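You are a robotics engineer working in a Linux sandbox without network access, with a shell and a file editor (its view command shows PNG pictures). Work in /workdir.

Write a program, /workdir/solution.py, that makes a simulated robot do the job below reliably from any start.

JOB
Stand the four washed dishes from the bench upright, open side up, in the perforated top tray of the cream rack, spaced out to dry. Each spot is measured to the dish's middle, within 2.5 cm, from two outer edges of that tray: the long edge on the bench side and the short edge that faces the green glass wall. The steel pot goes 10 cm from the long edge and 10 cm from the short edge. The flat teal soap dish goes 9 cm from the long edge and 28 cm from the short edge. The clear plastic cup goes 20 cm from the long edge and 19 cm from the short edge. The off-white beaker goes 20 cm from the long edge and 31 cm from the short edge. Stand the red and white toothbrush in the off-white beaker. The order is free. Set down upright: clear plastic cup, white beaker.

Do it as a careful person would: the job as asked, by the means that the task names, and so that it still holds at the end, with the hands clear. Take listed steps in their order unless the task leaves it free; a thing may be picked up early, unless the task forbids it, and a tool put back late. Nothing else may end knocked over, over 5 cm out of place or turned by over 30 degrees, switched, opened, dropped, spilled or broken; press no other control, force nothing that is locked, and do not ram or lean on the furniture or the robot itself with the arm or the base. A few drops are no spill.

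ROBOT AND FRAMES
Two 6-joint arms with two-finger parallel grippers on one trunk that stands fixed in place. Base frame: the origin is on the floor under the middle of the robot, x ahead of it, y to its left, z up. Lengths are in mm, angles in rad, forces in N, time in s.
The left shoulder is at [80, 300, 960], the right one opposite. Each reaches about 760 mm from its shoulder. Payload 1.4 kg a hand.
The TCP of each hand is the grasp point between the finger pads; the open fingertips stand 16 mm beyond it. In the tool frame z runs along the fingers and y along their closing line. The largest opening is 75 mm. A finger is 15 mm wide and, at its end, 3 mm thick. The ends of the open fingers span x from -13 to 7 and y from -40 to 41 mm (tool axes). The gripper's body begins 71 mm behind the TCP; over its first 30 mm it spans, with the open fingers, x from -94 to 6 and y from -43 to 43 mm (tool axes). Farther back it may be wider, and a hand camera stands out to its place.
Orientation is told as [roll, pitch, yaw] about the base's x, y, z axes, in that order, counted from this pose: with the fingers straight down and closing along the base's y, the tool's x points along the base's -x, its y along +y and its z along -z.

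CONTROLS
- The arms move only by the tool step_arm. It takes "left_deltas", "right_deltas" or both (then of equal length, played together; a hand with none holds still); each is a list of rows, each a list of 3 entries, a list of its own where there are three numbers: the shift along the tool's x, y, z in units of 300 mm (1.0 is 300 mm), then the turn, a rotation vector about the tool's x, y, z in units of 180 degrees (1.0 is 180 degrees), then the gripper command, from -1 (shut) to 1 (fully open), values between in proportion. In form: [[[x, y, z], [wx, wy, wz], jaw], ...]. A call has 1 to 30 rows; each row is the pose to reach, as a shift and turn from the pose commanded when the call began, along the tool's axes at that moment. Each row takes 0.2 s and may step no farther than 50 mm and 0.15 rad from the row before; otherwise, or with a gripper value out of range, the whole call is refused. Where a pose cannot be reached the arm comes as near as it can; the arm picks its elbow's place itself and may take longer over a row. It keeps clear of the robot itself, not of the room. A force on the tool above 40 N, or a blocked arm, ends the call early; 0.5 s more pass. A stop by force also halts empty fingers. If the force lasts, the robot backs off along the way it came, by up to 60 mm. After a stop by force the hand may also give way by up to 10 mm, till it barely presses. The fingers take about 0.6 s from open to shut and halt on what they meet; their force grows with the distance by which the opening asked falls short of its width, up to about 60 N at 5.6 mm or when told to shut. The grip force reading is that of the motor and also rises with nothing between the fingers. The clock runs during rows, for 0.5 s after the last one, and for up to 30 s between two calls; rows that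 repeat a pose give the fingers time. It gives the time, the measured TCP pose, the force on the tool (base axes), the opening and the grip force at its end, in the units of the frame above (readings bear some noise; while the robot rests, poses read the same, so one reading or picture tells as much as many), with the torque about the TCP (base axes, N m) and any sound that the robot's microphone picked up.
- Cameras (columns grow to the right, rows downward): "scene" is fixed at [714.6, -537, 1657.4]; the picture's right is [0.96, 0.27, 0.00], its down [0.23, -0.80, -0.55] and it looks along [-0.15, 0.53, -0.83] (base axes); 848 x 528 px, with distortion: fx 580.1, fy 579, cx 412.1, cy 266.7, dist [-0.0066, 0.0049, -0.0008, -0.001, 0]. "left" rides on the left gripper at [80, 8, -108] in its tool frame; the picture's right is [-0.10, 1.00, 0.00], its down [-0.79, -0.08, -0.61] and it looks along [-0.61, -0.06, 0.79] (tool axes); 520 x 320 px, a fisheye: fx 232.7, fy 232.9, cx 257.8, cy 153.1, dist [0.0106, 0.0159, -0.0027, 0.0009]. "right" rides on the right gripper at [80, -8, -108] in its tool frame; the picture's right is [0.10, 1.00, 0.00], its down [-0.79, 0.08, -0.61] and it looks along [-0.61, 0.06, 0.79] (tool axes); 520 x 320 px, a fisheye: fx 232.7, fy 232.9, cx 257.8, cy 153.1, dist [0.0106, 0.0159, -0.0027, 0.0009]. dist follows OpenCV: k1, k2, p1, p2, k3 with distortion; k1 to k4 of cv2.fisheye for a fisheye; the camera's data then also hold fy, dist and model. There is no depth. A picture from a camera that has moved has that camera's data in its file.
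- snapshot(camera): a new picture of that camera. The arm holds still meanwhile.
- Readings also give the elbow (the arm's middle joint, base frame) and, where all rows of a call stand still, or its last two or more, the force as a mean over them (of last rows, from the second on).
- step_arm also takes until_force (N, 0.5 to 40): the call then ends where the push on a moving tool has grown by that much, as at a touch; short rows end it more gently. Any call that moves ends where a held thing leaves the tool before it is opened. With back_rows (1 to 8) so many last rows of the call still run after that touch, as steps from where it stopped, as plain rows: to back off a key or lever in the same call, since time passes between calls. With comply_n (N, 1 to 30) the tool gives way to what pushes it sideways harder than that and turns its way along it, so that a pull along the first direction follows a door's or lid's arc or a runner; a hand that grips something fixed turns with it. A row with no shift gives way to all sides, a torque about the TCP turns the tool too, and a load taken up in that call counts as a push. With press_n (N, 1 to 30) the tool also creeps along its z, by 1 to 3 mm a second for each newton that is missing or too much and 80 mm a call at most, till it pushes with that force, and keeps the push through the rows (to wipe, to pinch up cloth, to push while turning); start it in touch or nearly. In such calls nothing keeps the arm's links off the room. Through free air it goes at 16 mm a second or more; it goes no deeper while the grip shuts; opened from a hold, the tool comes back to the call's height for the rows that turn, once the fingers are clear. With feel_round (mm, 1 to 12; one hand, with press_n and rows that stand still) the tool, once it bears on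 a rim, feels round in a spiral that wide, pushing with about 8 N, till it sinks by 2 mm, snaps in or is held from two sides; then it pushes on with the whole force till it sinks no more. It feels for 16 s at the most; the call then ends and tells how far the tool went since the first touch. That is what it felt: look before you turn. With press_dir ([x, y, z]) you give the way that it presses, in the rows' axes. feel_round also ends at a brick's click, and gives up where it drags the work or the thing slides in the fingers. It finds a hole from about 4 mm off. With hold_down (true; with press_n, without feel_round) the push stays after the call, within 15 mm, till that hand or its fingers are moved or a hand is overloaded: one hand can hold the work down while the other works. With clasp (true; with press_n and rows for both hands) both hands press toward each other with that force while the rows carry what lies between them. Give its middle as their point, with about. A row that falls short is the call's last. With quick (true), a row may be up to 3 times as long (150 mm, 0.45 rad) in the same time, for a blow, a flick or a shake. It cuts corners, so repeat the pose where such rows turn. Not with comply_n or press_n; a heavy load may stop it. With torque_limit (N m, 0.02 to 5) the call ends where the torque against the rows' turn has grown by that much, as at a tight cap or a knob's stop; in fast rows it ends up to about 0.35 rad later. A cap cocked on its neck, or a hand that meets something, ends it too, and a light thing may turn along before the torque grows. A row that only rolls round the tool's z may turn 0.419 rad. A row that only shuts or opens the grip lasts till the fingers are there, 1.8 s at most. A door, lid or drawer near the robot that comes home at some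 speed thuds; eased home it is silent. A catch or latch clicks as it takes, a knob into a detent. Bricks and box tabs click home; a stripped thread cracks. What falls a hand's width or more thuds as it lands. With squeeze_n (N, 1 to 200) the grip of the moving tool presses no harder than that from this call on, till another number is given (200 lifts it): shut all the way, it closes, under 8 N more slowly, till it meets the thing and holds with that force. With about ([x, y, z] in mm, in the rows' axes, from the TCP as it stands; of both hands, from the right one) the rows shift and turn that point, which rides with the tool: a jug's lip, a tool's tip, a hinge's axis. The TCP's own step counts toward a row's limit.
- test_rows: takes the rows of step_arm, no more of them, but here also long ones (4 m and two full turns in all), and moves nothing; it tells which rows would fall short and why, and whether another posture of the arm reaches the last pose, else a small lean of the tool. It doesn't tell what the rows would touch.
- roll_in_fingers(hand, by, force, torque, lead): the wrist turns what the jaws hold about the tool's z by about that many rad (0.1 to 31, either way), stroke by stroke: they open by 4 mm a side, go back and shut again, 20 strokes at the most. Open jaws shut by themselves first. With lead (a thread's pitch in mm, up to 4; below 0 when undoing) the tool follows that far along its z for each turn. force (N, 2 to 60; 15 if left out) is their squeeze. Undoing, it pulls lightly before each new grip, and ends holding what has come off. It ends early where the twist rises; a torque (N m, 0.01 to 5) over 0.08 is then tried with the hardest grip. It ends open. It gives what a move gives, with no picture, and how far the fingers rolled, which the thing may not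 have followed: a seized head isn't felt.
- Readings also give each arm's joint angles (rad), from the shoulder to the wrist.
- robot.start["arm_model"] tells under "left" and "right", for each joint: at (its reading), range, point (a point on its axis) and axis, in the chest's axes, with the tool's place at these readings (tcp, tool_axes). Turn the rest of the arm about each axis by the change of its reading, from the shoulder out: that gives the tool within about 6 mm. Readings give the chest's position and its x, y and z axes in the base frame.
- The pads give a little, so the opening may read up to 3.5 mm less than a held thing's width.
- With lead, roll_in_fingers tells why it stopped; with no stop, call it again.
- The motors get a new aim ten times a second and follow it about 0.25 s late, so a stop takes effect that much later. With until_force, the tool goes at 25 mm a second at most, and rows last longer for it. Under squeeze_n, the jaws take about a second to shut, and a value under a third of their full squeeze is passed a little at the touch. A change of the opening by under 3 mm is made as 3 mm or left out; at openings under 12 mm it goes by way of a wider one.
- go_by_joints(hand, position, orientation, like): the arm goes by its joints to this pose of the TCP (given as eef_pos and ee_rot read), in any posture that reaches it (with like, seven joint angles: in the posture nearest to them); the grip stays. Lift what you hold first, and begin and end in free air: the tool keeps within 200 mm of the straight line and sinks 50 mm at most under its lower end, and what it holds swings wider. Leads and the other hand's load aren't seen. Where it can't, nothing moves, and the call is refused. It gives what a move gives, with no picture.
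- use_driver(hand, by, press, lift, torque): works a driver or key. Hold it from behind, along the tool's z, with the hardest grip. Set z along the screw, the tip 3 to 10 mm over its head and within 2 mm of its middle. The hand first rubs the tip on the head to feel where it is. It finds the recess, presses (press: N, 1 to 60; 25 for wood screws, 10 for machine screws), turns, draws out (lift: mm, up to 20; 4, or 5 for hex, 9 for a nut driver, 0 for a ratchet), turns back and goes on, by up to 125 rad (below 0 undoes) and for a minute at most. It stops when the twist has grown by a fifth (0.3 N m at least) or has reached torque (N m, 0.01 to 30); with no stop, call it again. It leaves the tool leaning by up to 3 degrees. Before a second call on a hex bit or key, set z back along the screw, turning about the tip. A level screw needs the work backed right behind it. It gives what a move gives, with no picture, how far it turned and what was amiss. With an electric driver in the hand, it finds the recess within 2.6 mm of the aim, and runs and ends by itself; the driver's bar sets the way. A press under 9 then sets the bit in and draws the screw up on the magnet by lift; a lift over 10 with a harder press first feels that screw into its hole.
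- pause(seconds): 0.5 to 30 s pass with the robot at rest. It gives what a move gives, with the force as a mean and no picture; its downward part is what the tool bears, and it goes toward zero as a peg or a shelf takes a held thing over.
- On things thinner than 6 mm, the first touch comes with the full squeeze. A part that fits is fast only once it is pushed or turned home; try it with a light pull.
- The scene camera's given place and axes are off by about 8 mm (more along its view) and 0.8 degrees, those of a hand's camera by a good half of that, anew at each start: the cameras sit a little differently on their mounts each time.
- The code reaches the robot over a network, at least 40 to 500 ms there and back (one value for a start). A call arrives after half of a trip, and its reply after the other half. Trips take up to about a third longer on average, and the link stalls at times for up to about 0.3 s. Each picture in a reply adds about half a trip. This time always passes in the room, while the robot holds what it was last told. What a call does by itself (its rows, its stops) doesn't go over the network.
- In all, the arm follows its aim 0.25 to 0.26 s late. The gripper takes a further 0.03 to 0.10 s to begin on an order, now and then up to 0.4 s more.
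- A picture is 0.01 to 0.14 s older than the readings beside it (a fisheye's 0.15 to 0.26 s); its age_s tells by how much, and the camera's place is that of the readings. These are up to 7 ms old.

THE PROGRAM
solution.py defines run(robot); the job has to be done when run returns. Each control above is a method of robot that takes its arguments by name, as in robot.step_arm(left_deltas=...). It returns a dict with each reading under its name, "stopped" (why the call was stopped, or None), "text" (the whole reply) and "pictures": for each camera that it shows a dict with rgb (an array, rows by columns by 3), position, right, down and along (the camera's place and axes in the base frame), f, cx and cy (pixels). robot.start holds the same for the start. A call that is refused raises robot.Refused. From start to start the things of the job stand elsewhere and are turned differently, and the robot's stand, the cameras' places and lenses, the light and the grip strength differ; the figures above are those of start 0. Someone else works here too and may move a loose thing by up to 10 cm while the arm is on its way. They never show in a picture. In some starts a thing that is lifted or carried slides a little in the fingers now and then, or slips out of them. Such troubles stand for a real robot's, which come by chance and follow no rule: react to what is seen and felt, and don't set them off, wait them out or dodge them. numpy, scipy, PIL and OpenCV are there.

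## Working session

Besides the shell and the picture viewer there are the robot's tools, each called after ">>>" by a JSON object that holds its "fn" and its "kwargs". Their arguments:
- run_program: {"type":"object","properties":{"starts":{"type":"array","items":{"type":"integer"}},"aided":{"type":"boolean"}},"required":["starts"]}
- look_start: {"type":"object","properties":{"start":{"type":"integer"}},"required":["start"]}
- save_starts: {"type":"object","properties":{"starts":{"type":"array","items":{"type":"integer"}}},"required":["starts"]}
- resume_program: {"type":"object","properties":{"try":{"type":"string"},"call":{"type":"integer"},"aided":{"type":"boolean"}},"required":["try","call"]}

Start 0 reads:
time_s: 0.0
left_eef_pos: [397.3, 298.9, 885.4]
left_ee_rot: [0.005, -0.003, -0.01]
left_wrist_force: [-0.6, -0.6, -0.2]
left_moment: [0.01, 0.01, -0.01]
left_finger_gap: 74.9
left_finger_force: 0.1
left_joint angles: [0.007, 0.464, 0.0, 1.628, 1.045, 1.576, -0.003]
left_elbow: [198.0, 299.1, 1196.0]
right_eef_pos: [397.4, -299.7, 884.2]
right_ee_rot: [-0.005, -0.002, 0.009]
right_wrist_force: [0.1, 1.3, -1.2]
right_moment: [-0.02, 0.03, 0.02]
right_finger_gap: 74.9
right_finger_force: 0.1
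right_joint angles: [0.005, 0.468, 0.0, 1.628, 1.044, 1.576, -0.003]
right_elbow: [199.1, -299.2, 1196.0]
chest position: [0.2, 0.1, 959.9]
chest axes: [[1.0, 0.0, 0.0], [0.0, 1.0, 0.0], [0.0, 0.0, 1.0]]
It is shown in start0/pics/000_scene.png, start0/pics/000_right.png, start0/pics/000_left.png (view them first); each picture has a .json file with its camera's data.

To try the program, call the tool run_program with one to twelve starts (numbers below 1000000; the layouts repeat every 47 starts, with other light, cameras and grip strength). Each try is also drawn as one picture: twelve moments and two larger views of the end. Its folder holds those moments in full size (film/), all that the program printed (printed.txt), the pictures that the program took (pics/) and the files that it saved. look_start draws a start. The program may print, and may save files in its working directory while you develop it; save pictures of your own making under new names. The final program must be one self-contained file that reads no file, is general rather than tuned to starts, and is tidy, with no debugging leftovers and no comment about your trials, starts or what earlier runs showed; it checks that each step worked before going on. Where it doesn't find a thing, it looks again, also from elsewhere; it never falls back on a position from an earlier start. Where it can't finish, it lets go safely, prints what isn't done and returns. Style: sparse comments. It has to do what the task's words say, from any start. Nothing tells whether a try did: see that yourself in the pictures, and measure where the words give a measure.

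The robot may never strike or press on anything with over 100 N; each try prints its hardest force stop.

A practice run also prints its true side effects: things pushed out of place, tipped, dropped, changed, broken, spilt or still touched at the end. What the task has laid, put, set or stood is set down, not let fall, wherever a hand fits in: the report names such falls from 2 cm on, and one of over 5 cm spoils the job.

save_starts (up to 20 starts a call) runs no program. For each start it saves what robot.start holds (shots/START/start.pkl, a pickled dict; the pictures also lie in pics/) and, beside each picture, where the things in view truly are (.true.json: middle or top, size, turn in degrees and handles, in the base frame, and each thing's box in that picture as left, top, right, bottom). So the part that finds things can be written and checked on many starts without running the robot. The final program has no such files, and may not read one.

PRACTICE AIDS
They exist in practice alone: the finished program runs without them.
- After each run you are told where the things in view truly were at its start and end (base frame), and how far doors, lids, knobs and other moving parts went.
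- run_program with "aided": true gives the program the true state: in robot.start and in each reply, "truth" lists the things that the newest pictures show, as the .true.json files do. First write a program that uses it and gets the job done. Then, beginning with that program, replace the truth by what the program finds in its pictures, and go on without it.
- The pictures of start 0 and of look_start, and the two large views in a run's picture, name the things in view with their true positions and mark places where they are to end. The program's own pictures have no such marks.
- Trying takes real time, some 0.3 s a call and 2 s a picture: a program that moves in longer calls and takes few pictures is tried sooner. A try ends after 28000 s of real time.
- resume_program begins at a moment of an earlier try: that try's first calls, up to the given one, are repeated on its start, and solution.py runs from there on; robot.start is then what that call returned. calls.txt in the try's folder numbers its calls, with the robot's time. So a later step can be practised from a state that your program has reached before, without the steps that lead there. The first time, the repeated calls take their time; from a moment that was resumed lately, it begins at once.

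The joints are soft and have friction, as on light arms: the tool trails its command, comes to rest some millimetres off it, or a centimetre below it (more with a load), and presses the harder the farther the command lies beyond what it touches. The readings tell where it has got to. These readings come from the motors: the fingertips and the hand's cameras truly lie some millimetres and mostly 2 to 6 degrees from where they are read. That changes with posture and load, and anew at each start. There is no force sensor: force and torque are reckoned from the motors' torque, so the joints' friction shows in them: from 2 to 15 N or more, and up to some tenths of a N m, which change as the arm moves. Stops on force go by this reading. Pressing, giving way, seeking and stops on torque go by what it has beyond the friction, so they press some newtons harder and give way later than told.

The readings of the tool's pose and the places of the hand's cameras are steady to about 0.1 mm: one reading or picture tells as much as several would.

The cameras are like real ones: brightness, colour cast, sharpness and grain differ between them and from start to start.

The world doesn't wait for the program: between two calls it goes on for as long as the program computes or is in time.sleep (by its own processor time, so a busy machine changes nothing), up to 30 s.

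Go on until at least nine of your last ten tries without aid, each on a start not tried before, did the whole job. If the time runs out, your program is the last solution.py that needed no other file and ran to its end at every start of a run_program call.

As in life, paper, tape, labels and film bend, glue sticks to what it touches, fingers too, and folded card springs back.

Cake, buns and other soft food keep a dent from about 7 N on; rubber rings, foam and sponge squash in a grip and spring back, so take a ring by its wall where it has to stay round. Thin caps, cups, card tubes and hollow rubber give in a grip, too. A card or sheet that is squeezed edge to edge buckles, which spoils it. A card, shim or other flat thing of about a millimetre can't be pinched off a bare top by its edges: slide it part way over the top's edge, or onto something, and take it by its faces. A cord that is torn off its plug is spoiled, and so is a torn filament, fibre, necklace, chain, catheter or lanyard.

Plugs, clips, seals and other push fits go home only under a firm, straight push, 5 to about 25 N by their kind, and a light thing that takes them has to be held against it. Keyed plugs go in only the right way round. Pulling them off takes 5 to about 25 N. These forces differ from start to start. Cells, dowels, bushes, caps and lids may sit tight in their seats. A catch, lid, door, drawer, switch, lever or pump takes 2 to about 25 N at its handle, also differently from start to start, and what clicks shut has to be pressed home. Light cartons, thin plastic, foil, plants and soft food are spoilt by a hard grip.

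```bash
cd /workdir; ls -laR . | head -50; cat start0/pics/*.json; nproc; free -g; python3 -c "import numpy, scipy, cv2, PIL; print(numpy.__version__, scipy.__version__, cv2.__version__, PIL.__version__)"; python3 --version; pip list 2>/dev/null
```

```text
.:
total 16
drwxr-xr-x  4 agent agent 4096 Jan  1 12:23 .
drwxr-xr-x 22 root  root  4096 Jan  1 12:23 ..
drwxr-xr-x  2 agent agent 4096 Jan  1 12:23 pics
drwxr-xr-x  3 agent agent 4096 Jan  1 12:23 start0

./pics:
total 8
drwxr-xr-x 2 agent agent 4096 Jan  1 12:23 .
drwxr-xr-x 4 agent agent 4096 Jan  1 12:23 ..

./start0:
total 12
drwxr-xr-x 3 agent agent 4096 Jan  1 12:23 .
drwxr-xr-x 4 agent agent 4096 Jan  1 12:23 ..
drwxr-xr-x 2 agent agent 4096 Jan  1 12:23 pics

./start0/pics:
total 1132
drwxr-xr-x 2 agent agent   4096 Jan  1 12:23 .
drwxr-xr-x 3 agent agent   4096 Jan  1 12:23 ..
-rw-r--r-- 1 agent agent    271 Jan  1  1970 000_left.json
-rw-r--r-- 1 agent agent 262721 Jan  1  1970 000_left.png
-rw-r--r-- 1 agent agent    272 Jan  1  1970 000_right.json
-rw-r--r-- 1 agent agent 273878 Jan  1  1970 000_right.png
-rw-r--r-- 1 agent agent    275 Jan  1  1970 000_scene.json
-rw-r--r-- 1 agent agent 596182 Jan  1  1970 000_scene.png
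{"position": [318.3, 305.0, 993.6], "right": [0.1078, 0.9942, 0.0062], "down": [0.7851, -0.0889, 0.613], "along": [0.6099, -0.0612, -0.7901], "f": 232.7, "cx": 257.8, "cy": 153.1, "fy": 232.9, "dist": [0.0106, 0.0159, -0.0027, 0.0009], "model": "fisheye", "age_s": 0.207}{"position": [317.5, -307.4, 990.9], "right": [-0.1051, 0.9944, -0.0053], "down": [0.7862, 0.0863, 0.6118], "along": [0.6089, 0.0601, -0.791], "f": 232.7, "cx": 257.8, "cy": 153.1, "fy": 232.9, "dist": [0.0106, 0.0159, -0.0027, 0.0009], "model": "fisheye", "age_s": 0.237}{"position": [714.6, -537.0, 1657.4], "right": [0.9619, 0.2732, 0.0], "down": [0.2281, -0.8031, -0.5505], "along": [-0.1504, 0.5295, -0.8348], "f": 580.1, "cx": 412.1, "cy": 266.7, "fy": 579.0, "dist": [-0.0066, 0.0049, -0.0008, -0.001, 0], "model": "radial", "age_s": 0.028}2
               total        used        free      shared  buff/cache   available
Mem:               3           0           3           0           0           3
Swap:              0           0           0
2.3.5 1.16.1 4.12.0 12.3.0
Python 3.13.15
```

View /workdir/start0/pics/000_scene.png

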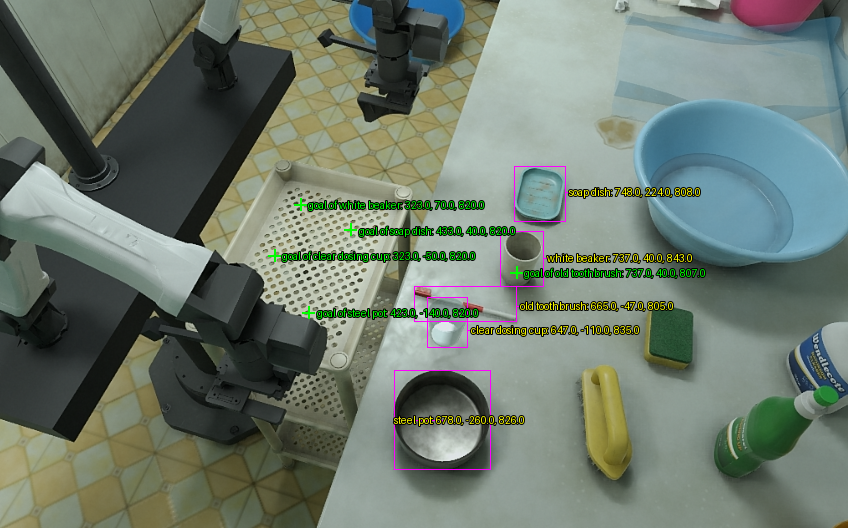

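View /workdir/start0/pics/000_right.png

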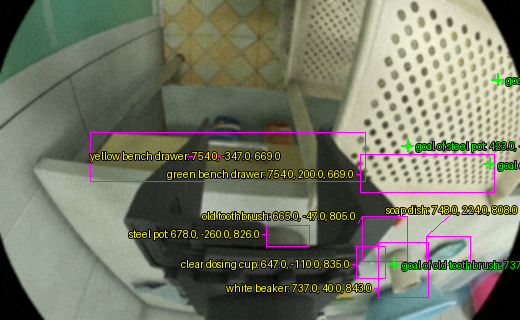

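View /workdir/start0/pics/000_left.png

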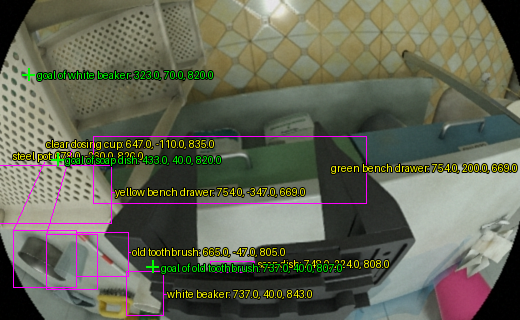

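>>> {"fn": "save_starts", "kwargs": {"starts": [0,1,2,3,4,5,6,7,8,9,10,11,12,13,14,15,16,17,18,19]}}

```text
shots/0: start.pkl, pics/000_scene.true.json, pics/000_right.true.json, pics/000_left.true.json
shots/1: start.pkl, pics/000_scene.true.json, pics/000_right.true.json, pics/000_left.true.json
shots/2: start.pkl, pics/000_scene.true.json, pics/000_right.true.json, pics/000_left.true.json
shots/3: start.pkl, pics/000_scene.true.json, pics/000_right.true.json, pics/000_left.true.json
shots/4: start.pkl, pics/000_scene.true.json, pics/000_right.true.json, pics/000_left.true.json
shots/5: start.pkl, pics/000_scene.true.json, pics/000_right.true.json, pics/000_left.true.json
shots/6: start.pkl, pics/000_scene.true.json, pics/000_right.true.json, pics/000_left.true.json
shots/7: start.pkl, pics/000_scene.true.json, pics/000_right.true.json, pics/000_left.true.json
shots/8: start.pkl, pics/000_scene.true.json, pics/000_right.true.json, pics/000_left.true.json
shots/9: start.pkl, pics/000_scene.true.json, pics/000_right.true.json, pics/000_left.true.json
shots/10: start.pkl, pics/000_scene.true.json, pics/000_right.true.json, pics/000_left.true.json
shots/11: start.pkl, pics/000_scene.true.json, pics/000_right.true.json, pics/000_left.true.json
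shots/12: start.pkl, pics/000_scene.true.json, pics/000_right.true.json, pics/000_left.true.json
shots/13: start.pkl, pics/000_scene.true.json, pics/000_right.true.json, pics/000_left.true.json
shots/14: start.pkl, pics/000_scene.true.json, pics/000_right.true.json, pics/000_left.true.json
shots/15: start.pkl, pics/000_scene.true.json, pics/000_right.true.json, pics/000_left.true.json
shots/16: start.pkl, pics/000_scene.true.json, pics/000_right.true.json, pics/000_left.true.json
shots/17: start.pkl, pics/000_scene.true.json, pics/000_right.true.json, pics/000_left.true.json
shots/18: start.pkl, pics/000_scene.true.json, pics/000_right.true.json, pics/000_left.true.json
shots/19: start.pkl, pics/000_scene.true.json, pics/000_right.true.json, pics/000_left.true.json
```

```bash
cd /workdir; ls -R shots | head -40; cat shots/0/pics/*.true.json
```

```text
shots:
0
1
10
11
12
13
14
15
16
17
18
19
2
3
4
5
6
7
8
9

shots/0:
pics
start.pkl

shots/0/pics:
000_left.json
000_left.png
000_left.true.json
000_right.json
000_right.png
000_right.true.json
000_scene.json
000_scene.png
000_scene.true.json

shots/1:
pics
start.pkl
{"time_s": 0.0, "things": [{"name": "steel pot", "centre": [678.0, -260.0, 826.0], "size": [138.0, 135.0, 52.0], "yaw": -90.0, "tilt": 0, "foot_top_z": [800.0, 852.0], "box": [13, 230, 76, 287]}, {"name": "top rack tray", "top": [390.0, -50.0, 820.0], "size": [320.0, 210.0], "yaw": -90.0}, {"name": "soap dish", "centre": [748.0, 224.0, 808.0], "size": [122.0, 82.0, 17.0], "yaw": -90.0, "tilt": 0, "foot_top_z": [800.0, 817.0], "box": [210, 261, 254, 272]}, {"name": "clear dosing cup", "centre": [647.0, -110.0, 835.0], "size": [62.0, 60.0, 70.0], "yaw": -90.0, "tilt": 0, "foot_top_z": [800.0, 870.0], "box": [46, 234, 97, 289]}, {"name": "white beaker", "centre":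 [737.0, 40.0, 843.0], "size": [62.0, 60.0, 85.0], "yaw": 60.0, "tilt": 0, "foot_top_z": [800.0, 885.0], "box": [126, 271, 163, 315]}, {"name": "old toothbrush", "centre": [665.0, -47.0, 805.0], "size": [17.0, 11.0, 175.0], "yaw": -90.0, "tilt": 90, "foot_top_z": [799.0, 811.0], "box": [76, 232, 128, 276]}, {"name": "yellow bench drawer", "centre": [754.0, -347.0, 669.0], "handles": [[556.0, -347.0, 680.0]], "moves": "slides", "axis": [-1.0, 0.0, 0.0], "now": 0.0, "shut_open": [0.0, 330.0], "box": [-5, 165, 111, 223]}, {"name": "green bench drawer", "centre": [754.0, 200.0, 669.0], "handles": [[556.0, 200.0, 680.0]], "moves": "slides", "axis": [-1.0, 0.0, 0.0], "now": 0.0, "shut_open": [0.0, 330.0], "box": [93, 136, 366, 203]}]}{"time_s": 0.0, "things": [{"name": "steel pot", "centre": [678.0, -260.0, 826.0], "size": [138.0, 135.0, 52.0], "yaw": -90.0, "tilt": 0, "foot_top_z": [800.0, 852.0], "box": [266, 225, 309, 246]}, {"name": "top rack tray", "top": [390.0, -50.0, 820.0], "size": [320.0, 210.0], "yaw": -90.0}, {"name": "soap dish", "centre": [748.0, 224.0, 808.0], "size": [122.0, 82.0, 17.0], "yaw": -90.0, "tilt": 0, "foot_top_z": [800.0, 817.0], "box": [426, 236, 470, 265]}, {"name": "clear dosing cup", "centre": [647.0, -110.0, 835.0], "size": [62.0, 60.0, 70.0], "yaw": -90.0, "tilt": 0, "foot_top_z": [800.0, 870.0], "box": [356, 246, 385, 278]}, {"name": "white beaker", "centre": [737.0, 40.0, 843.0], "size": [62.0, 60.0, 85.0], "yaw": 60.0, "tilt": 0, "foot_top_z": [800.0, 885.0], "box": [378, 242, 428, 297]}, {"name": "old toothbrush", "centre": [665.0, -47.0, 805.0], "size": [17.0, 11.0, 175.0], "yaw": -90.0, "tilt": 90, "foot_top_z": [799.0, 811.0], "box": [362, 216, 407, 261]}, {"name": "yellow bench drawer", "centre": [754.0, -347.0, 669.0], "handles": [[556.0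, -347.0, 680.0]], "moves": "slides", "axis": [-1.0, 0.0, 0.0], "now": 0.0, "shut_open": [0.0, 330.0], "box": [90, 132, 365, 181]}, {"name": "green bench drawer", "centre": [754.0, 200.0, 669.0], "handles": [[556.0, 200.0, 680.0]], "moves": "slides", "axis": [-1.0, 0.0, 0.0], "now": 0.0, "shut_open": [0.0, 330.0], "box": [360, 154, 494, 192]}]}{"time_s": 0.0, "things": [{"name": "steel pot", "centre": [678.0, -260.0, 826.0], "size": [138.0, 135.0, 52.0], "yaw": -90.0, "tilt": 0, "foot_top_z": [800.0, 852.0], "box": [394, 370, 490, 469]}, {"name": "top rack tray", "top": [390.0, -50.0, 820.0], "size": [320.0, 210.0], "yaw": -90.0}, {"name": "soap dish", "centre": [748.0, 224.0, 808.0], "size": [122.0, 82.0, 17.0], "yaw": -90.0, "tilt": 0, "foot_top_z": [800.0, 817.0], "box": [514, 166, 565, 221]}, {"name": "clear dosing cup", "centre": [647.0, -110.0, 835.0], "size": [62.0, 60.0, 70.0], "yaw": -90.0, "tilt": 0, "foot_top_z": [800.0, 870.0], "box": [427, 297, 467, 347]}, {"name": "white beaker", "centre": [737.0, 40.0, 843.0], "size": [62.0, 60.0, 85.0], "yaw": 60.0, "tilt": 0, "foot_top_z": [800.0, 885.0], "box": [500, 231, 543, 286]}, {"name": "old toothbrush", "centre": [665.0, -47.0, 805.0], "size": [17.0, 11.0, 175.0], "yaw": -90.0, "tilt": 90, "foot_top_z": [799.0, 811.0], "box": [414, 286, 516, 321]}, {"name": "yellow bench drawer", "centre": [754.0, -347.0, 669.0], "handles": [[556.0, -347.0, 680.0]], "moves": "slides", "axis": [-1.0, 0.0, 0.0], "now": 0.0, "shut_open": [0.0, 330.0]}, {"name": "green bench drawer", "centre": [754.0, 200.0, 669.0], "handles": [[556.0, 200.0, 680.0]], "moves": "slides", "axis": [-1.0, 0.0, 0.0], "now": 0.0, "shut_open": [0.0, 330.0]}]}
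```

>>> {"fn": "save_starts", "kwargs": {"starts": [20,21,22,23,24,25,26,27,28,29,30,31,32,33,34,35,36,37,38,39]}}

```text
shots/20: start.pkl, pics/000_scene.true.json, pics/000_right.true.json, pics/000_left.true.json
shots/21: start.pkl, pics/000_scene.true.json, pics/000_right.true.json, pics/000_left.true.json
shots/22: start.pkl, pics/000_scene.true.json, pics/000_right.true.json, pics/000_left.true.json
shots/23: start.pkl, pics/000_scene.true.json, pics/000_right.true.json, pics/000_left.true.json
shots/24: start.pkl, pics/000_scene.true.json, pics/000_right.true.json, pics/000_left.true.json
shots/25: start.pkl, pics/000_scene.true.json, pics/000_right.true.json, pics/000_left.true.json
shots/26: start.pkl, pics/000_scene.true.json, pics/000_right.true.json, pics/000_left.true.json
shots/27: start.pkl, pics/000_scene.true.json, pics/000_right.true.json, pics/000_left.true.json
shots/28: start.pkl, pics/000_scene.true.json, pics/000_right.true.json, pics/000_left.true.json
shots/29: start.pkl, pics/000_scene.true.json, pics/000_right.true.json, pics/000_left.true.json
shots/30: start.pkl, pics/000_scene.true.json, pics/000_right.true.json, pics/000_left.true.json
shots/31: start.pkl, pics/000_scene.true.json, pics/000_right.true.json, pics/000_left.true.json
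shots/32: start.pkl, pics/000_scene.true.json, pics/000_right.true.json, pics/000_left.true.json
shots/33: start.pkl, pics/000_scene.true.json, pics/000_right.true.json, pics/000_left.true.json
shots/34: start.pkl, pics/000_scene.true.json, pics/000_right.true.json, pics/000_left.true.json
shots/35: start.pkl, pics/000_scene.true.json, pics/000_right.true.json, pics/000_left.true.json
shots/36: start.pkl, pics/000_scene.true.json, pics/000_right.true.json, pics/000_left.true.json
shots/37: start.pkl, pics/000_scene.true.json, pics/000_right.true.json, pics/000_left.true.json
shots/38: start.pkl, pics/000_scene.true.json, pics/000_right.true.json, pics/000_left.true.json
shots/39: start.pkl, pics/000_scene.true.json, pics/000_right.true.json, pics/000_left.true.json
```

```bash
cd /workdir; python3 -c "
import pickle,json
d=pickle.load(open('shots/0/start.pkl','rb'))
for k,v in d.items():
    if k=='pictures':
        for c,p in v.items():
            print(c,{a:(b.shape if hasattr(b,'shape') else b) for a,b in p.items()})
    else: print(k,repr(v))
for s in range(20):
    t=json.load(open(f'shots/{s}/pics/000_scene.true.json'))
    print(s, [(x['name'].split()[-1], x.get('centre',x.get('top')), x.get('yaw'), x.get('tilt')) for x in t['things'] if 'drawer' not in x['name']])
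"
```

```text
stopped None
text 'time_s: 0.0\nleft_eef_pos: [397.3, 298.9, 885.4]\nleft_ee_rot: [0.005, -0.003, -0.01]\nleft_wrist_force: [-0.6, -0.6, -0.2]\nleft_moment: [0.01, 0.01, -0.01]\nleft_finger_gap: 74.9\nleft_finger_force: 0.1\nleft_joint angles: [0.007, 0.464, 0.0, 1.628, 1.045, 1.576, -0.003]\nleft_elbow: [198.0, 299.1, 1196.0]\nright_eef_pos: [397.4, -299.7, 884.2]\nright_ee_rot: [-0.005, -0.002, 0.009]\nright_wrist_force: [0.1, 1.3, -1.2]\nright_moment: [-0.02, 0.03, 0.02]\nright_finger_gap: 74.9\nright_finger_force: 0.1\nright_joint angles: [0.005, 0.468, 0.0, 1.628, 1.044, 1.576, -0.003]\nright_elbow: [199.1, -299.2, 1196.0]\nchest position: [0.2, 0.1, 959.9]\nchest axes: [[1.0, 0.0, 0.0], [0.0, 1.0, 0.0], [0.0, 0.0, 1.0]]'
time_s 0.0
left_eef_pos [397.3, 298.9, 885.4]
left_ee_rot [0.005, -0.003, -0.01]
left_wrist_force [-0.6, -0.6, -0.2]
left_moment [0.01, 0.01, -0.01]
left_finger_gap 74.9
left_finger_force 0.1
left_joint angles [0.007, 0.464, 0.0, 1.628, 1.045, 1.576, -0.003]
left_elbow [198.0, 299.1, 1196.0]
right_eef_pos [397.4, -299.7, 884.2]
right_ee_rot [-0.005, -0.002, 0.009]
right_wrist_force [0.1, 1.3, -1.2]
right_moment [-0.02, 0.03, 0.02]
right_finger_gap 74.9
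right_finger_force 0.1
right_joint angles [0.005, 0.468, 0.0, 1.628, 1.044, 1.576, -0.003]
right_elbow [199.1, -299.2, 1196.0]
chest position [0.2, 0.1, 959.9]
chest axes [[1.0, 0.0, 0.0], [0.0, 1.0, 0.0], [0.0, 0.0, 1.0]]
scene {'position': (3,), 'right': (3,), 'down': (3,), 'along': (3,), 'f': 580.1, 'cx': 412.1, 'cy': 266.7, 'fy': 579.0, 'dist': (5,), 'model': 'radial', 'age_s': 0.028, 'rgb': (528, 848, 3)}
right {'position': (3,), 'right': (3,), 'down': (3,), 'along': (3,), 'f': 232.7, 'cx': 257.8, 'cy': 153.1, 'fy': 232.9, 'dist': (4,), 'model': 'fisheye', 'age_s': 0.237, 'rgb': (320, 520, 3)}
left {'position': (3,), 'right': (3,), 'down': (3,), 'along': (3,), 'f': 232.7, 'cx': 257.8, 'cy': 153.1, 'fy': 232.9, 'dist': (4,), 'model': 'fisheye', 'age_s': 0.207, 'rgb': (320, 520, 3)}
arm_model {'left': {'at': [0.00681, 0.46478, 0.0, 1.62787, 1.04615, 1.57621, -0.00314], 'range': [[-2.58309, 3.01942], [-1.53589, 2.05949], [0.0, 0.0], [0.03491, 3.05433], [-1.53589, 1.53589], [0.03491, 3.10669], [-2.05949, 2.05949]], 'point': [[60.0, 300.0, -40.9], [80.0, 299.8, 0.0], [80.0, 299.8, 0.0], [198.3, 299.0, 236.0], [440.6, 297.4, 165.9], [480.3, 297.1, 92.0], [440.9, 297.6, 56.6]], 'axis': [[0.0, 0.0, -1.0], [0.0069, 1.0, 0.0], [0.0, 0.0, 0.0], [0.0069, 1.0, 0.0], [0.0069, 1.0, 0.0], [1.0, -0.0069, 0.0026], [-0.0027, -0.0054, 1.0]], 'slides': [False, False, False, False, False, False, False], 'tcp': [397.3, 298.7, -74.6], 'tool_axes': [[-0.9999, 0.01, -0.0026], [0.01, 0.9999, 0.0054], [0.0027, 0.0054, -1.0]]}, 'right': {'at': [0.00436, 0.46827, 0.0, 1.62804, 1.04441, 1.5769, -0.00349], 'range': [[-2.58309, 3.01942], [-1.53589, 2.05949], [0.0, 0.0], [0.03491, 3.05433], [-1.53589, 1.53589], [0.03491, 3.10669], [-2.05949, 2.05949]], 'point': [[60.0, -300.0, -40.9], [80.0, -299.9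, 0.0], [80.0, -299.9, 0.0], [199.1, -299.4, 235.6], [441.2, -298.3, 164.6], [480.8, -298.1, 90.7], [441.3, -298.5, 55.3]], 'axis': [[0.0, 0.0, 1.0], [-0.0044, 1.0, 0.0], [0.0, 0.0, 0.0], [-0.0044, 1.0, 0.0], [-0.0044, 1.0, 0.0], [-1.0, -0.0044, -0.0011], [0.0011, -0.006, -1.0]], 'slides': [False, False, False, False, False, False, False], 'tcp': [397.4, -299.7, -75.7], 'tool_axes': [[-1.0, -0.008, -0.001], [-0.008, 1.0, -0.006], [0.0011, -0.006, -1.0]]}}
0 [('pot', [678.0, -260.0, 826.0], -90.0, 0), ('tray', [390.0, -50.0, 820.0], -90.0, None), ('dish', [748.0, 224.0, 808.0], -90.0, 0), ('cup', [647.0, -110.0, 835.0], -90.0, 0), ('beaker', [737.0, 40.0, 843.0], 60.0, 0), ('toothbrush', [665.0, -47.0, 805.0], -90.0, 90)]
1 [('pot', [678.0, -160.0, 826.0], -90.0, 0), ('tray', [390.0, 50.0, 820.0], -90.0, None), ('dish', [788.0, 324.0, 808.0], -90.0, 0), ('cup', [647.0, -10.0, 835.0], -90.0, 0), ('beaker', [631.0, 159.0, 843.0], -79.0, 0), ('toothbrush', [665.0, 53.0, 805.0], -90.0, 90)]
2 [('pot', [678.0, -160.0, 826.0], -90.0, 0), ('tray', [390.0, 50.0, 820.0], -90.0, None), ('dish', [632.0, 163.0, 808.0], -90.0, 0), ('cup', [647.0, -10.0, 835.0], -90.0, 0), ('beaker', [747.0, 166.0, 843.0], 177.0, 0), ('toothbrush', [665.0, 53.0, 805.0], -90.0, 90)]
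3 [('pot', [678.0, -260.0, 826.0], -90.0, 0), ('tray', [390.0, -50.0, 820.0], -90.0, None), ('dish', [685.0, 150.0, 808.0], -90.0, 0), ('cup', [647.0, -110.0, 835.0], -90.0, 0), ('beaker', [650.0, 42.0, 843.0], -4.0, 0), ('toothbrush', [665.0, -47.0, 805.0], -90.0, 90)]
4 [('pot', [678.0, -260.0, 826.0], -90.0, 0), ('tray', [390.0, -50.0, 820.0], -90.0, None), ('dish', [646.0, 159.0, 808.0], -90.0, 0), ('cup', [647.0, -110.0, 835.0], -90.0, 0), ('beaker', [687.0, 30.0, 843.0], 156.0, 0), ('toothbrush', [665.0, -47.0, 805.0], -90.0, 90)]
5 [('pot', [678.0, -260.0, 826.0], -90.0, 0), ('tray', [390.0, -50.0, 820.0], -90.0, None), ('dish', [652.0, 245.0, 808.0], -90.0, 0), ('cup', [647.0, -110.0, 835.0], -90.0, 0), ('beaker', [704.0, 38.0, 843.0], 80.0, 0), ('toothbrush', [665.0, -47.0, 805.0], -90.0, 90)]
6 [('pot', [728.0, -260.0, 826.0], -90.0, 0), ('tray', [440.0, -50.0, 820.0], -90.0, None), ('dish', [653.0, 245.0, 808.0], -90.0, 0), ('cup', [697.0, -110.0, 835.0], -90.0, 0), ('beaker', [718.0, 38.0, 843.0], 62.0, 0), ('toothbrush', [715.0, -47.0, 805.0], -90.0, 90)]
7 [('pot', [678.0, -260.0, 826.0], -90.0, 0), ('tray', [390.0, -50.0, 820.0], -90.0, None), ('dish', [708.0, 211.0, 808.0], -90.0, 0), ('cup', [647.0, -110.0, 835.0], -90.0, 0), ('beaker', [703.0, 34.0, 843.0], 105.0, 0), ('toothbrush', [665.0, -47.0, 805.0], -90.0, 90)]
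8 [('pot', [804.0, 154.0, 826.0], -45.0, 0), ('tray', [453.0, 99.0, 820.0], -45.0, None), ('dish', [533.0, 313.0, 808.0], -45.0, 0), ('cup', [677.0, 239.0, 835.0], -45.0, 0), ('beaker', [659.0, 441.0, 843.0], 70.0, 0), ('toothbrush', [645.0, 296.0, 805.0], -45.0, 90)]
9 [('pot', [678.0, -260.0, 826.0], -90.0, 0), ('tray', [390.0, -50.0, 820.0], -90.0, None), ('dish', [748.0, 245.0, 808.0], -90.0, 0), ('cup', [647.0, -110.0, 835.0], -90.0, 0), ('beaker', [662.0, 63.0, 843.0], -175.0, 0), ('toothbrush', [665.0, -47.0, 805.0], -90.0, 90)]
10 [('pot', [678.0, -260.0, 826.0], -90.0, 0), ('tray', [390.0, -50.0, 820.0], -90.0, None), ('dish', [745.0, 254.0, 808.0], -90.0, 0), ('cup', [647.0, -110.0, 835.0], -90.0, 0), ('beaker', [628.0, 79.0, 843.0], 20.0, 0), ('toothbrush', [665.0, -47.0, 805.0], -90.0, 90)]
11 [('pot', [728.0, -260.0, 826.0], -90.0, 0), ('tray', [440.0, -50.0, 820.0], -90.0, None), ('dish', [773.0, 286.0, 808.0], -90.0, 0), ('cup', [697.0, -110.0, 835.0], -90.0, 0), ('beaker', [627.0, 85.0, 843.0], 12.0, 0), ('toothbrush', [715.0, -47.0, 805.0], -90.0, 90)]
12 [('pot', [678.0, -160.0, 826.0], -90.0, 0), ('tray', [390.0, 50.0, 820.0], -90.0, None), ('dish', [580.0, 228.0, 808.0], -90.0, 0), ('cup', [647.0, -10.0, 835.0], -90.0, 0), ('beaker', [711.0, 150.0, 843.0], 19.0, 0), ('toothbrush', [665.0, 53.0, 805.0], -90.0, 90)]
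13 [('pot', [678.0, -260.0, 826.0], -90.0, 0), ('tray', [390.0, -50.0, 820.0], -90.0, None), ('dish', [784.0, 208.0, 808.0], -90.0, 0), ('cup', [647.0, -110.0, 835.0], -90.0, 0), ('beaker', [679.0, 45.0, 843.0], 147.0, 0), ('toothbrush', [665.0, -47.0, 805.0], -90.0, 90)]
14 [('pot', [678.0, -260.0, 826.0], -90.0, 0), ('tray', [390.0, -50.0, 820.0], -90.0, None), ('dish', [692.0, 228.0, 808.0], -90.0, 0), ('cup', [647.0, -110.0, 835.0], -90.0, 0), ('beaker', [648.0, 33.0, 843.0], -80.0, 0), ('toothbrush', [665.0, -47.0, 805.0], -90.0, 90)]
15 [('pot', [678.0, -260.0, 826.0], -90.0, 0), ('tray', [390.0, -50.0, 820.0], -90.0, None), ('dish', [729.0, 230.0, 808.0], -90.0, 0), ('cup', [647.0, -110.0, 835.0], -90.0, 0), ('beaker', [679.0, 83.0, 843.0], 147.0, 0), ('toothbrush', [665.0, -47.0, 805.0], -90.0, 90)]
16 [('pot', [678.0, -260.0, 826.0], -90.0, 0), ('tray', [390.0, -50.0, 820.0], -90.0, None), ('dish', [624.0, 219.0, 808.0], -90.0, 0), ('cup', [647.0, -110.0, 835.0], -90.0, 0), ('beaker', [678.0, 39.0, 843.0], 158.0, 0), ('toothbrush', [665.0, -47.0, 805.0], -90.0, 90)]
17 [('pot', [728.0, -210.0, 826.0], -90.0, 0), ('tray', [440.0, 0.0, 820.0], -90.0, None), ('dish', [754.0, 308.0, 808.0], -90.0, 0), ('cup', [697.0, -60.0, 835.0], -90.0, 0), ('beaker', [759.0, 120.0, 843.0], -127.0, 0), ('toothbrush', [715.0, 3.0, 805.0], -90.0, 90)]
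18 [('pot', [678.0, -260.0, 826.0], -90.0, 0), ('tray', [390.0, -50.0, 820.0], -90.0, None), ('dish', [747.0, 241.0, 808.0], -90.0, 0), ('cup', [647.0, -110.0, 835.0], -90.0, 0), ('beaker', [668.0, 53.0, 843.0], 103.0, 0), ('toothbrush', [665.0, -47.0, 805.0], -90.0, 90)]
19 [('pot', [678.0, -260.0, 826.0], -90.0, 0), ('tray', [390.0, -50.0, 820.0], -90.0, None), ('dish', [621.0, 280.0, 808.0], -90.0, 0), ('cup', [647.0, -110.0, 835.0], -90.0, 0), ('beaker', [689.0, 64.0, 843.0], -93.0, 0), ('toothbrush', [665.0, -47.0, 805.0], -90.0, 90)]
```

>>> {"fn": "save_starts", "kwargs": {"starts": [40,41,42,43,44,45,46]}}

```text
shots/40: start.pkl, pics/000_scene.true.json, pics/000_right.true.json, pics/000_left.true.json
shots/41: start.pkl, pics/000_scene.true.json, pics/000_right.true.json, pics/000_left.true.json
shots/42: start.pkl, pics/000_scene.true.json, pics/000_right.true.json, pics/000_left.true.json
shots/43: start.pkl, pics/000_scene.true.json, pics/000_right.true.json, pics/000_left.true.json
shots/44: start.pkl, pics/000_scene.true.json, pics/000_right.true.json, pics/000_left.true.json
shots/45: start.pkl, pics/000_scene.true.json, pics/000_right.true.json, pics/000_left.true.json
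shots/46: start.pkl, pics/000_scene.true.json, pics/000_right.true.json, pics/000_left.true.json
```

```bash
cd /workdir; python3 -c "
import pickle,json
import numpy as np
for s in range(47):
    try: t=json.load(open(f'shots/{s}/pics/000_scene.true.json'))
    except: continue
    d=pickle.load(open(f'shots/{s}/start.pkl','rb'))
    T={x['name'].split()[-1]:x for x in t['things']}
    tr=T['tray']; a=np.radians(tr['yaw']+90); R=np.array([[np.cos(a),np.sin(a)],[-np.sin(a),np.cos(a)]])
    rel=lambda k: (R@(np.array(T[k]['centre'][:2])-tr['top'][:2])).round().astype(int).tolist() if k in T else None
    print(s, tr['top'], tr['yaw'], [(k,rel(k)) for k in ['pot','cup','toothbrush','dish','beaker']], d['pictures']['scene']['position'], d['left_eef_pos'], d['right_eef_pos'])
"
```

```text
0 [390.0, -50.0, 820.0] -90.0 [('pot', [288, -210]), ('cup', [257, -60]), ('toothbrush', [275, 3]), ('dish', [358, 274]), ('beaker', [347, 90])] [ 714.6 -537.  1657.4] [397.3, 298.9, 885.4] [397.4, -299.7, 884.2]
1 [390.0, 50.0, 820.0] -90.0 [('pot', [288, -210]), ('cup', [257, -60]), ('toothbrush', [275, 3]), ('dish', [398, 274]), ('beaker', [241, 109])] [1131.   318.2 1610.5] [397.3, 303.1, 885.2] [397.0, -302.8, 884.5]
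2 [390.0, 50.0, 820.0] -90.0 [('pot', [288, -210]), ('cup', [257, -60]), ('toothbrush', [275, 3]), ('dish', [242, 113]), ('beaker', [357, 116])] [1110.1 -444.9 1908.3] [397.6, 298.4, 886.0] [398.2, -300.7, 884.6]
3 [390.0, -50.0, 820.0] -90.0 [('pot', [288, -210]), ('cup', [257, -60]), ('toothbrush', [275, 3]), ('dish', [295, 200]), ('beaker', [260, 92])] [1063.5  715.9 1808.4] [393.4, 303.3, 888.9] [398.1, -299.7, 884.4]
4 [390.0, -50.0, 820.0] -90.0 [('pot', [288, -210]), ('cup', [257, -60]), ('toothbrush', [275, 3]), ('dish', [256, 209]), ('beaker', [297, 80])] [1040.2 -496.3 1491.9] [398.0, 299.6, 885.1] [394.9, -300.1, 884.1]
5 [390.0, -50.0, 820.0] -90.0 [('pot', [288, -210]), ('cup', [257, -60]), ('toothbrush', [275, 3]), ('dish', [262, 295]), ('beaker', [314, 88])] [ 909.7 -586.2 2003. ] [397.7, 300.5, 884.9] [396.6, -299.5, 884.1]
6 [440.0, -50.0, 820.0] -90.0 [('pot', [288, -210]), ('cup', [257, -60]), ('toothbrush', [275, 3]), ('dish', [213, 295]), ('beaker', [278, 88])] [1112.5  123.  1662.9] [396.6, 302.6, 885.4] [398.5, -300.1, 884.6]
7 [390.0, -50.0, 820.0] -90.0 [('pot', [288, -210]), ('cup', [257, -60]), ('toothbrush', [275, 3]), ('dish', [318, 261]), ('beaker', [313, 84])] [ 956.   364.9 1648.6] [398.0, 303.6, 885.7] [394.3, -303.1, 884.7]
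8 [453.0, 99.0, 820.0] -45.0 [('pot', [287, -209]), ('cup', [257, -59]), ('toothbrush', [275, 4]), ('dish', [208, 95]), ('beaker', [387, 96])] [ 936.4  466.3 1704.3] [397.5, 302.2, 886.0] [398.9, -303.1, 884.6]
9 [390.0, -50.0, 820.0] -90.0 [('pot', [288, -210]), ('cup', [257, -60]), ('toothbrush', [275, 3]), ('dish', [358, 295]), ('beaker', [272, 113])] [ 957.4 -574.5 1490.6] [397.6, 297.1, 885.3] [397.5, -299.6, 884.1]
10 [390.0, -50.0, 820.0] -90.0 [('pot', [288, -210]), ('cup', [257, -60]), ('toothbrush', [275, 3]), ('dish', [355, 304]), ('beaker', [238, 129])] [ 784.4  466.9 1678.7] [394.8, 299.7, 889.3] [397.4, -300.2, 883.0]
11 [440.0, -50.0, 820.0] -90.0 [('pot', [288, -210]), ('cup', [257, -60]), ('toothbrush', [275, 3]), ('dish', [333, 336]), ('beaker', [187, 135])] [ 761.  -565.  1643.1] [398.6, 299.7, 885.4] [398.5, -301.0, 884.5]
12 [390.0, 50.0, 820.0] -90.0 [('pot', [288, -210]), ('cup', [257, -60]), ('toothbrush', [275, 3]), ('dish', [190, 178]), ('beaker', [321, 100])] [ 265.  -442.2 1638. ] [397.7, 299.1, 885.4] [397.5, -297.7, 884.5]
13 [390.0, -50.0, 820.0] -90.0 [('pot', [288, -210]), ('cup', [257, -60]), ('toothbrush', [275, 3]), ('dish', [394, 258]), ('beaker', [289, 95])] [ 802.7  543.5 1586.8] [399.9, 297.9, 885.3] [398.3, -299.8, 884.2]
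14 [390.0, -50.0, 820.0] -90.0 [('pot', [288, -210]), ('cup', [257, -60]), ('toothbrush', [275, 3]), ('dish', [302, 278]), ('beaker', [258, 83])] [ 688.5  514.2 1670.8] [393.2, 302.8, 890.3] [396.0, -302.6, 884.3]
15 [390.0, -50.0, 820.0] -90.0 [('pot', [288, -210]), ('cup', [257, -60]), ('toothbrush', [275, 3]), ('dish', [339, 280]), ('beaker', [289, 133])] [ 948.7  517.6 1533.8] [393.6, 302.8, 886.7] [396.5, -299.6, 884.2]
16 [390.0, -50.0, 820.0] -90.0 [('pot', [288, -210]), ('cup', [257, -60]), ('toothbrush', [275, 3]), ('dish', [234, 269]), ('beaker', [288, 89])] [ 905.7 -503.  1601.6] [397.6, 302.3, 886.0] [398.0, -302.3, 884.9]
17 [440.0, 0.0, 820.0] -90.0 [('pot', [288, -210]), ('cup', [257, -60]), ('toothbrush', [275, 3]), ('dish', [314, 308]), ('beaker', [319, 120])] [ 917.5 -377.2 1677.6] [394.0, 300.1, 891.1] [396.6, -302.1, 884.5]
18 [390.0, -50.0, 820.0] -90.0 [('pot', [288, -210]), ('cup', [257, -60]), ('toothbrush', [275, 3]), ('dish', [357, 291]), ('beaker', [278, 103])] [1053.2 -178.3 1663.9] [399.4, 297.2, 885.2] [399.4, -299.7, 884.7]
19 [390.0, -50.0, 820.0] -90.0 [('pot', [288, -210]), ('cup', [257, -60]), ('toothbrush', [275, 3]), ('dish', [231, 330]), ('beaker', [299, 114])] [1035.6  173.4 1694.5] [397.2, 299.2, 885.1] [397.4, -299.6, 884.4]
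20 [390.0, -50.0, 820.0] -90.0 [('pot', [288, -210]), ('cup', [257, -60]), ('toothbrush', [275, 3]), ('dish', [345, 306]), ('beaker', [254, 146])] [ 984.2  528.  1506.4] [397.5, 299.3, 885.0] [396.7, -301.5, 884.4]
21 [390.0, -50.0, 820.0] -90.0 [('pot', [288, -210]), ('cup', [257, -60]), ('toothbrush', [275, 3]), ('dish', [196, 185]), ('beaker', [330, 85])] [1101.1 -231.6 1601.4] [397.5, 298.5, 885.7] [398.9, -299.3, 884.4]
22 [390.0, 50.0, 820.0] -90.0 [('pot', [288, -210]), ('cup', [257, -60]), ('toothbrush', [275, 3]), ('dish', [250, 166]), ('beaker', [371, 145])] [ 796.4 -401.9 1670.7] [399.4, 299.8, 885.8] [399.5, -300.3, 884.0]
23 [390.0, -100.0, 820.0] -90.0 [('pot', [288, -210]), ('cup', [257, -60]), ('toothbrush', [275, 3]), ('dish', [252, 342]), ('beaker', [205, 166])] [1056.8 -324.8 1641.8] [396.5, 302.7, 884.4] [396.2, -300.4, 874.8]
24 [440.0, 0.0, 820.0] -90.0 [('pot', [288, -210]), ('cup', [257, -60]), ('toothbrush', [275, 3]), ('dish', [267, 261]), ('beaker', [370, 128])] [ 987.   438.5 1598.1] [397.1, 302.7, 884.8] [397.0, -300.8, 884.3]
25 [390.0, -100.0, 820.0] -90.0 [('pot', [288, -210]), ('cup', [257, -60]), ('toothbrush', [275, 3]), ('dish', [289, 230]), ('beaker', [206, 67])] [ 952.7  400.6 1637.3] [398.3, 303.0, 884.7] [394.1, -300.8, 874.6]
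26 [390.0, 0.0, 820.0] -90.0 [('pot', [288, -210]), ('cup', [257, -60]), ('toothbrush', [275, 3]), ('dish', [268, 351]), ('beaker', [309, 87])] [ 196.3 -357.3 1717.2] [396.6, 298.7, 885.5] [394.9, -301.3, 884.6]
27 [390.0, -50.0, 820.0] -90.0 [('pot', [288, -210]), ('cup', [257, -60]), ('toothbrush', [275, 3]), ('dish', [214, 165]), ('beaker', [307, 109])] [ 252.   450.8 1686.6] [397.0, 298.4, 885.2] [397.4, -299.6, 884.2]
28 [390.0, 50.0, 820.0] -90.0 [('pot', [288, -210]), ('cup', [257, -60]), ('toothbrush', [275, 3]), ('dish', [368, 314]), ('beaker', [385, 129])] [ 960.7  537.4 1631.1] [397.0, 300.0, 884.2] [396.6, -302.1, 884.2]
29 [390.0, 0.0, 820.0] -90.0 [('pot', [288, -210]), ('cup', [257, -60]), ('toothbrush', [275, 3]), ('dish', [204, 333]), ('beaker', [314, 159])] [ 896.2 -493.5 1574.4] [397.0, 300.7, 884.7] [397.2, -302.7, 884.6]
30 [453.0, 99.0, 820.0] -45.0 [('pot', [287, -209]), ('cup', [257, -59]), ('toothbrush', [275, 4]), ('dish', [404, 222]), ('beaker', [256, 130])] [ 788.8 -328.2 1733.6] [397.2, 300.6, 885.6] [398.3, -301.7, 884.7]
31 [390.0, 50.0, 820.0] -90.0 [('pot', [288, -210]), ('cup', [257, -60]), ('toothbrush', [275, 3]), ('dish', [394, 214]), ('beaker', [201, 78])] [ 987.4  533.2 1528.7] [396.7, 303.3, 885.2] [396.7, -303.2, 884.3]
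32 [390.0, 50.0, 820.0] -90.0 [('pot', [288, -210]), ('cup', [257, -60]), ('toothbrush', [275, 3]), ('dish', [378, 241]), ('beaker', [357, 127])] [ 933.9  515.7 1601.7] [398.0, 302.8, 885.4] [397.2, -302.9, 884.5]
33 [390.0, -100.0, 820.0] -90.0 [('pot', [288, -210]), ('cup', [257, -60]), ('toothbrush', [275, 3]), ('dish', [355, 261]), ('beaker', [269, 59])] [ 770.8  529.7 1624.4] [393.3, 297.6, 892.4] [396.9, -303.0, 884.5]
34 [453.0, -170.0, 820.0] -135.0 [('pot', [286, -210]), ('cup', [257, -60]), ('toothbrush', [274, 3]), ('dish', [261, 251]), ('beaker', [361, 86])] [ 595.9  381.5 1762. ] [397.3, 300.5, 885.3] [211.1, -619.7, 885.1]
35 [390.0, -50.0, 820.0] -90.0 [('pot', [288, -210]), ('cup', [257, -60]), ('toothbrush', [275, 3]), ('dish', [312, 193]), ('beaker', [286, 77])] [ 949.5  348.9 1655.9] [396.5, 297.3, 887.0] [397.3, -299.1, 884.3]
36 [453.0, 99.0, 820.0] -45.0 [('pot', [287, -209]), ('cup', [257, -59]), ('toothbrush', [275, 4]), ('dish', [408, 250]), ('beaker', [371, 132])] [ 620.8 -359.1 1766.7] [399.8, 303.2, 885.8] [397.8, -303.2, 884.2]
37 [390.0, -50.0, 820.0] -90.0 [('pot', [288, -210]), ('cup', [257, -60]), ('toothbrush', [275, 3]), ('dish', [214, 354]), ('beaker', [366, 156])] [1105.2   11.7 1673.9] [397.1, 296.9, 885.3] [399.1, -299.7, 884.6]
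38 [390.0, -50.0, 820.0] -90.0 [('pot', [288, -210]), ('cup', [257, -60]), ('toothbrush', [275, 3]), ('dish', [384, 301]), ('beaker', [249, 89])] [1038.6 -332.4 1634.1] [393.4, 299.5, 887.8] [399.4, -300.1, 884.8]
39 [390.0, -50.0, 820.0] -90.0 [('pot', [288, -210]), ('cup', [257, -60]), ('toothbrush', [275, 3]), ('dish', [379, 257]), ('beaker', [228, 97])] [ 831.1  495.5 1623.9] [394.0, 302.8, 887.7] [396.0, -300.9, 884.6]
40 [390.0, 50.0, 820.0] -90.0 [('pot', [288, -210]), ('cup', [257, -60]), ('toothbrush', [275, 3]), ('dish', [232, 113]), ('beaker', [361, 112])] [1081.2 -254.6 1546.2] [399.3, 298.8, 885.1] [394.8, -299.3, 884.6]
41 [390.0, -100.0, 820.0] -90.0 [('pot', [288, -210]), ('cup', [257, -60]), ('toothbrush', [275, 3]), ('dish', [285, 311]), ('beaker', [274, 103])] [ 856.   626.3 1470.4] [397.0, 299.9, 885.4] [397.7, -299.7, 884.4]
42 [453.0, 99.0, 820.0] -45.0 [('pot', [287, -209]), ('cup', [257, -59]), ('toothbrush', [275, 4]), ('dish', [380, 257]), ('beaker', [396, 76])] [ 891.8 -222.7 1734.5] [399.6, 299.1, 885.7] [397.1, -298.9, 884.5]
43 [390.0, 50.0, 820.0] -90.0 [('pot', [288, -210]), ('cup', [257, -60]), ('toothbrush', [275, 3]), ('dish', [346, 159]), ('beaker', [226, 84])] [1055.3 -254.1 1570.6] [398.1, 303.4, 884.9] [397.2, -302.6, 884.4]
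44 [390.0, 0.0, 820.0] -90.0 [('pot', [288, -210]), ('cup', [257, -60]), ('toothbrush', [275, 3]), ('dish', [195, 118]), ('beaker', [315, 108])] [ 988.4 -534.4 1442.2] [398.3, 300.8, 884.6] [394.3, -302.2, 884.2]
45 [453.0, 99.0, 820.0] -45.0 [('pot', [287, -209]), ('cup', [257, -59]), ('toothbrush', [275, 4]), ('dish', [409, 247]), ('beaker', [321, 113])] [1086.7   58.  1705. ] [397.6, 300.4, 885.2] [397.9, -302.6, 884.2]
46 [390.0, 50.0, 820.0] -90.0 [('pot', [288, -210]), ('cup', [257, -60]), ('toothbrush', [275, 3]), ('dish', [387, 304]), ('beaker', [380, 76])] [1091.5 -215.7 1655.6] [399.2, 298.3, 887.1] [398.0, -300.7, 885.5]
```

```bash
cd /workdir; mkdir -p v; cat > sheet.py <<'E'
import sys, cv2, numpy as np
def sheet(ims, cols, scale=1.0, labels=None):
    out=[]
    for i,im in enumerate(ims):
        im=cv2.resize(im,None,fx=scale,fy=scale,interpolation=cv2.INTER_AREA if scale<1 else cv2.INTER_CUBIC)
        if labels is not None: cv2.putText(im,str(labels[i]),(5,18),0,0.6,(0,0,255),2)
        out.append(im)
    h=max(o.shape[0] for o in out); w=max(o.shape[1] for o in out)
    rows=(len(out)+cols-1)//cols
    S=np.zeros((rows*h,cols*w,3),np.uint8)
    for i,o in enumerate(out):
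        S[i//cols*h:i//cols*h+o.shape[0], i%cols*w:i%cols*w+o.shape[1]]=o
    return S
if __name__=='__main__':
    out=sys.argv[1]; cols=int(sys.argv[2]); sc=float(sys.argv[3])
    fs=sys.argv[4:]
    cv2.imwrite(out,sheet([cv2.imread(f) for f in fs],cols,sc,[f.split('/')[-3][-8:]+'/'+f.split('/')[-1][:-4] if f.count('/')>1 else f for f in fs]))
E
python3 sheet.py v/a.png 3 0.7 $(for s in 1 2 3 4 5 6 8 12 23 26 27 34; do echo shots/$s/pics/000_scene.png; done)
```

```text
(no output)
```

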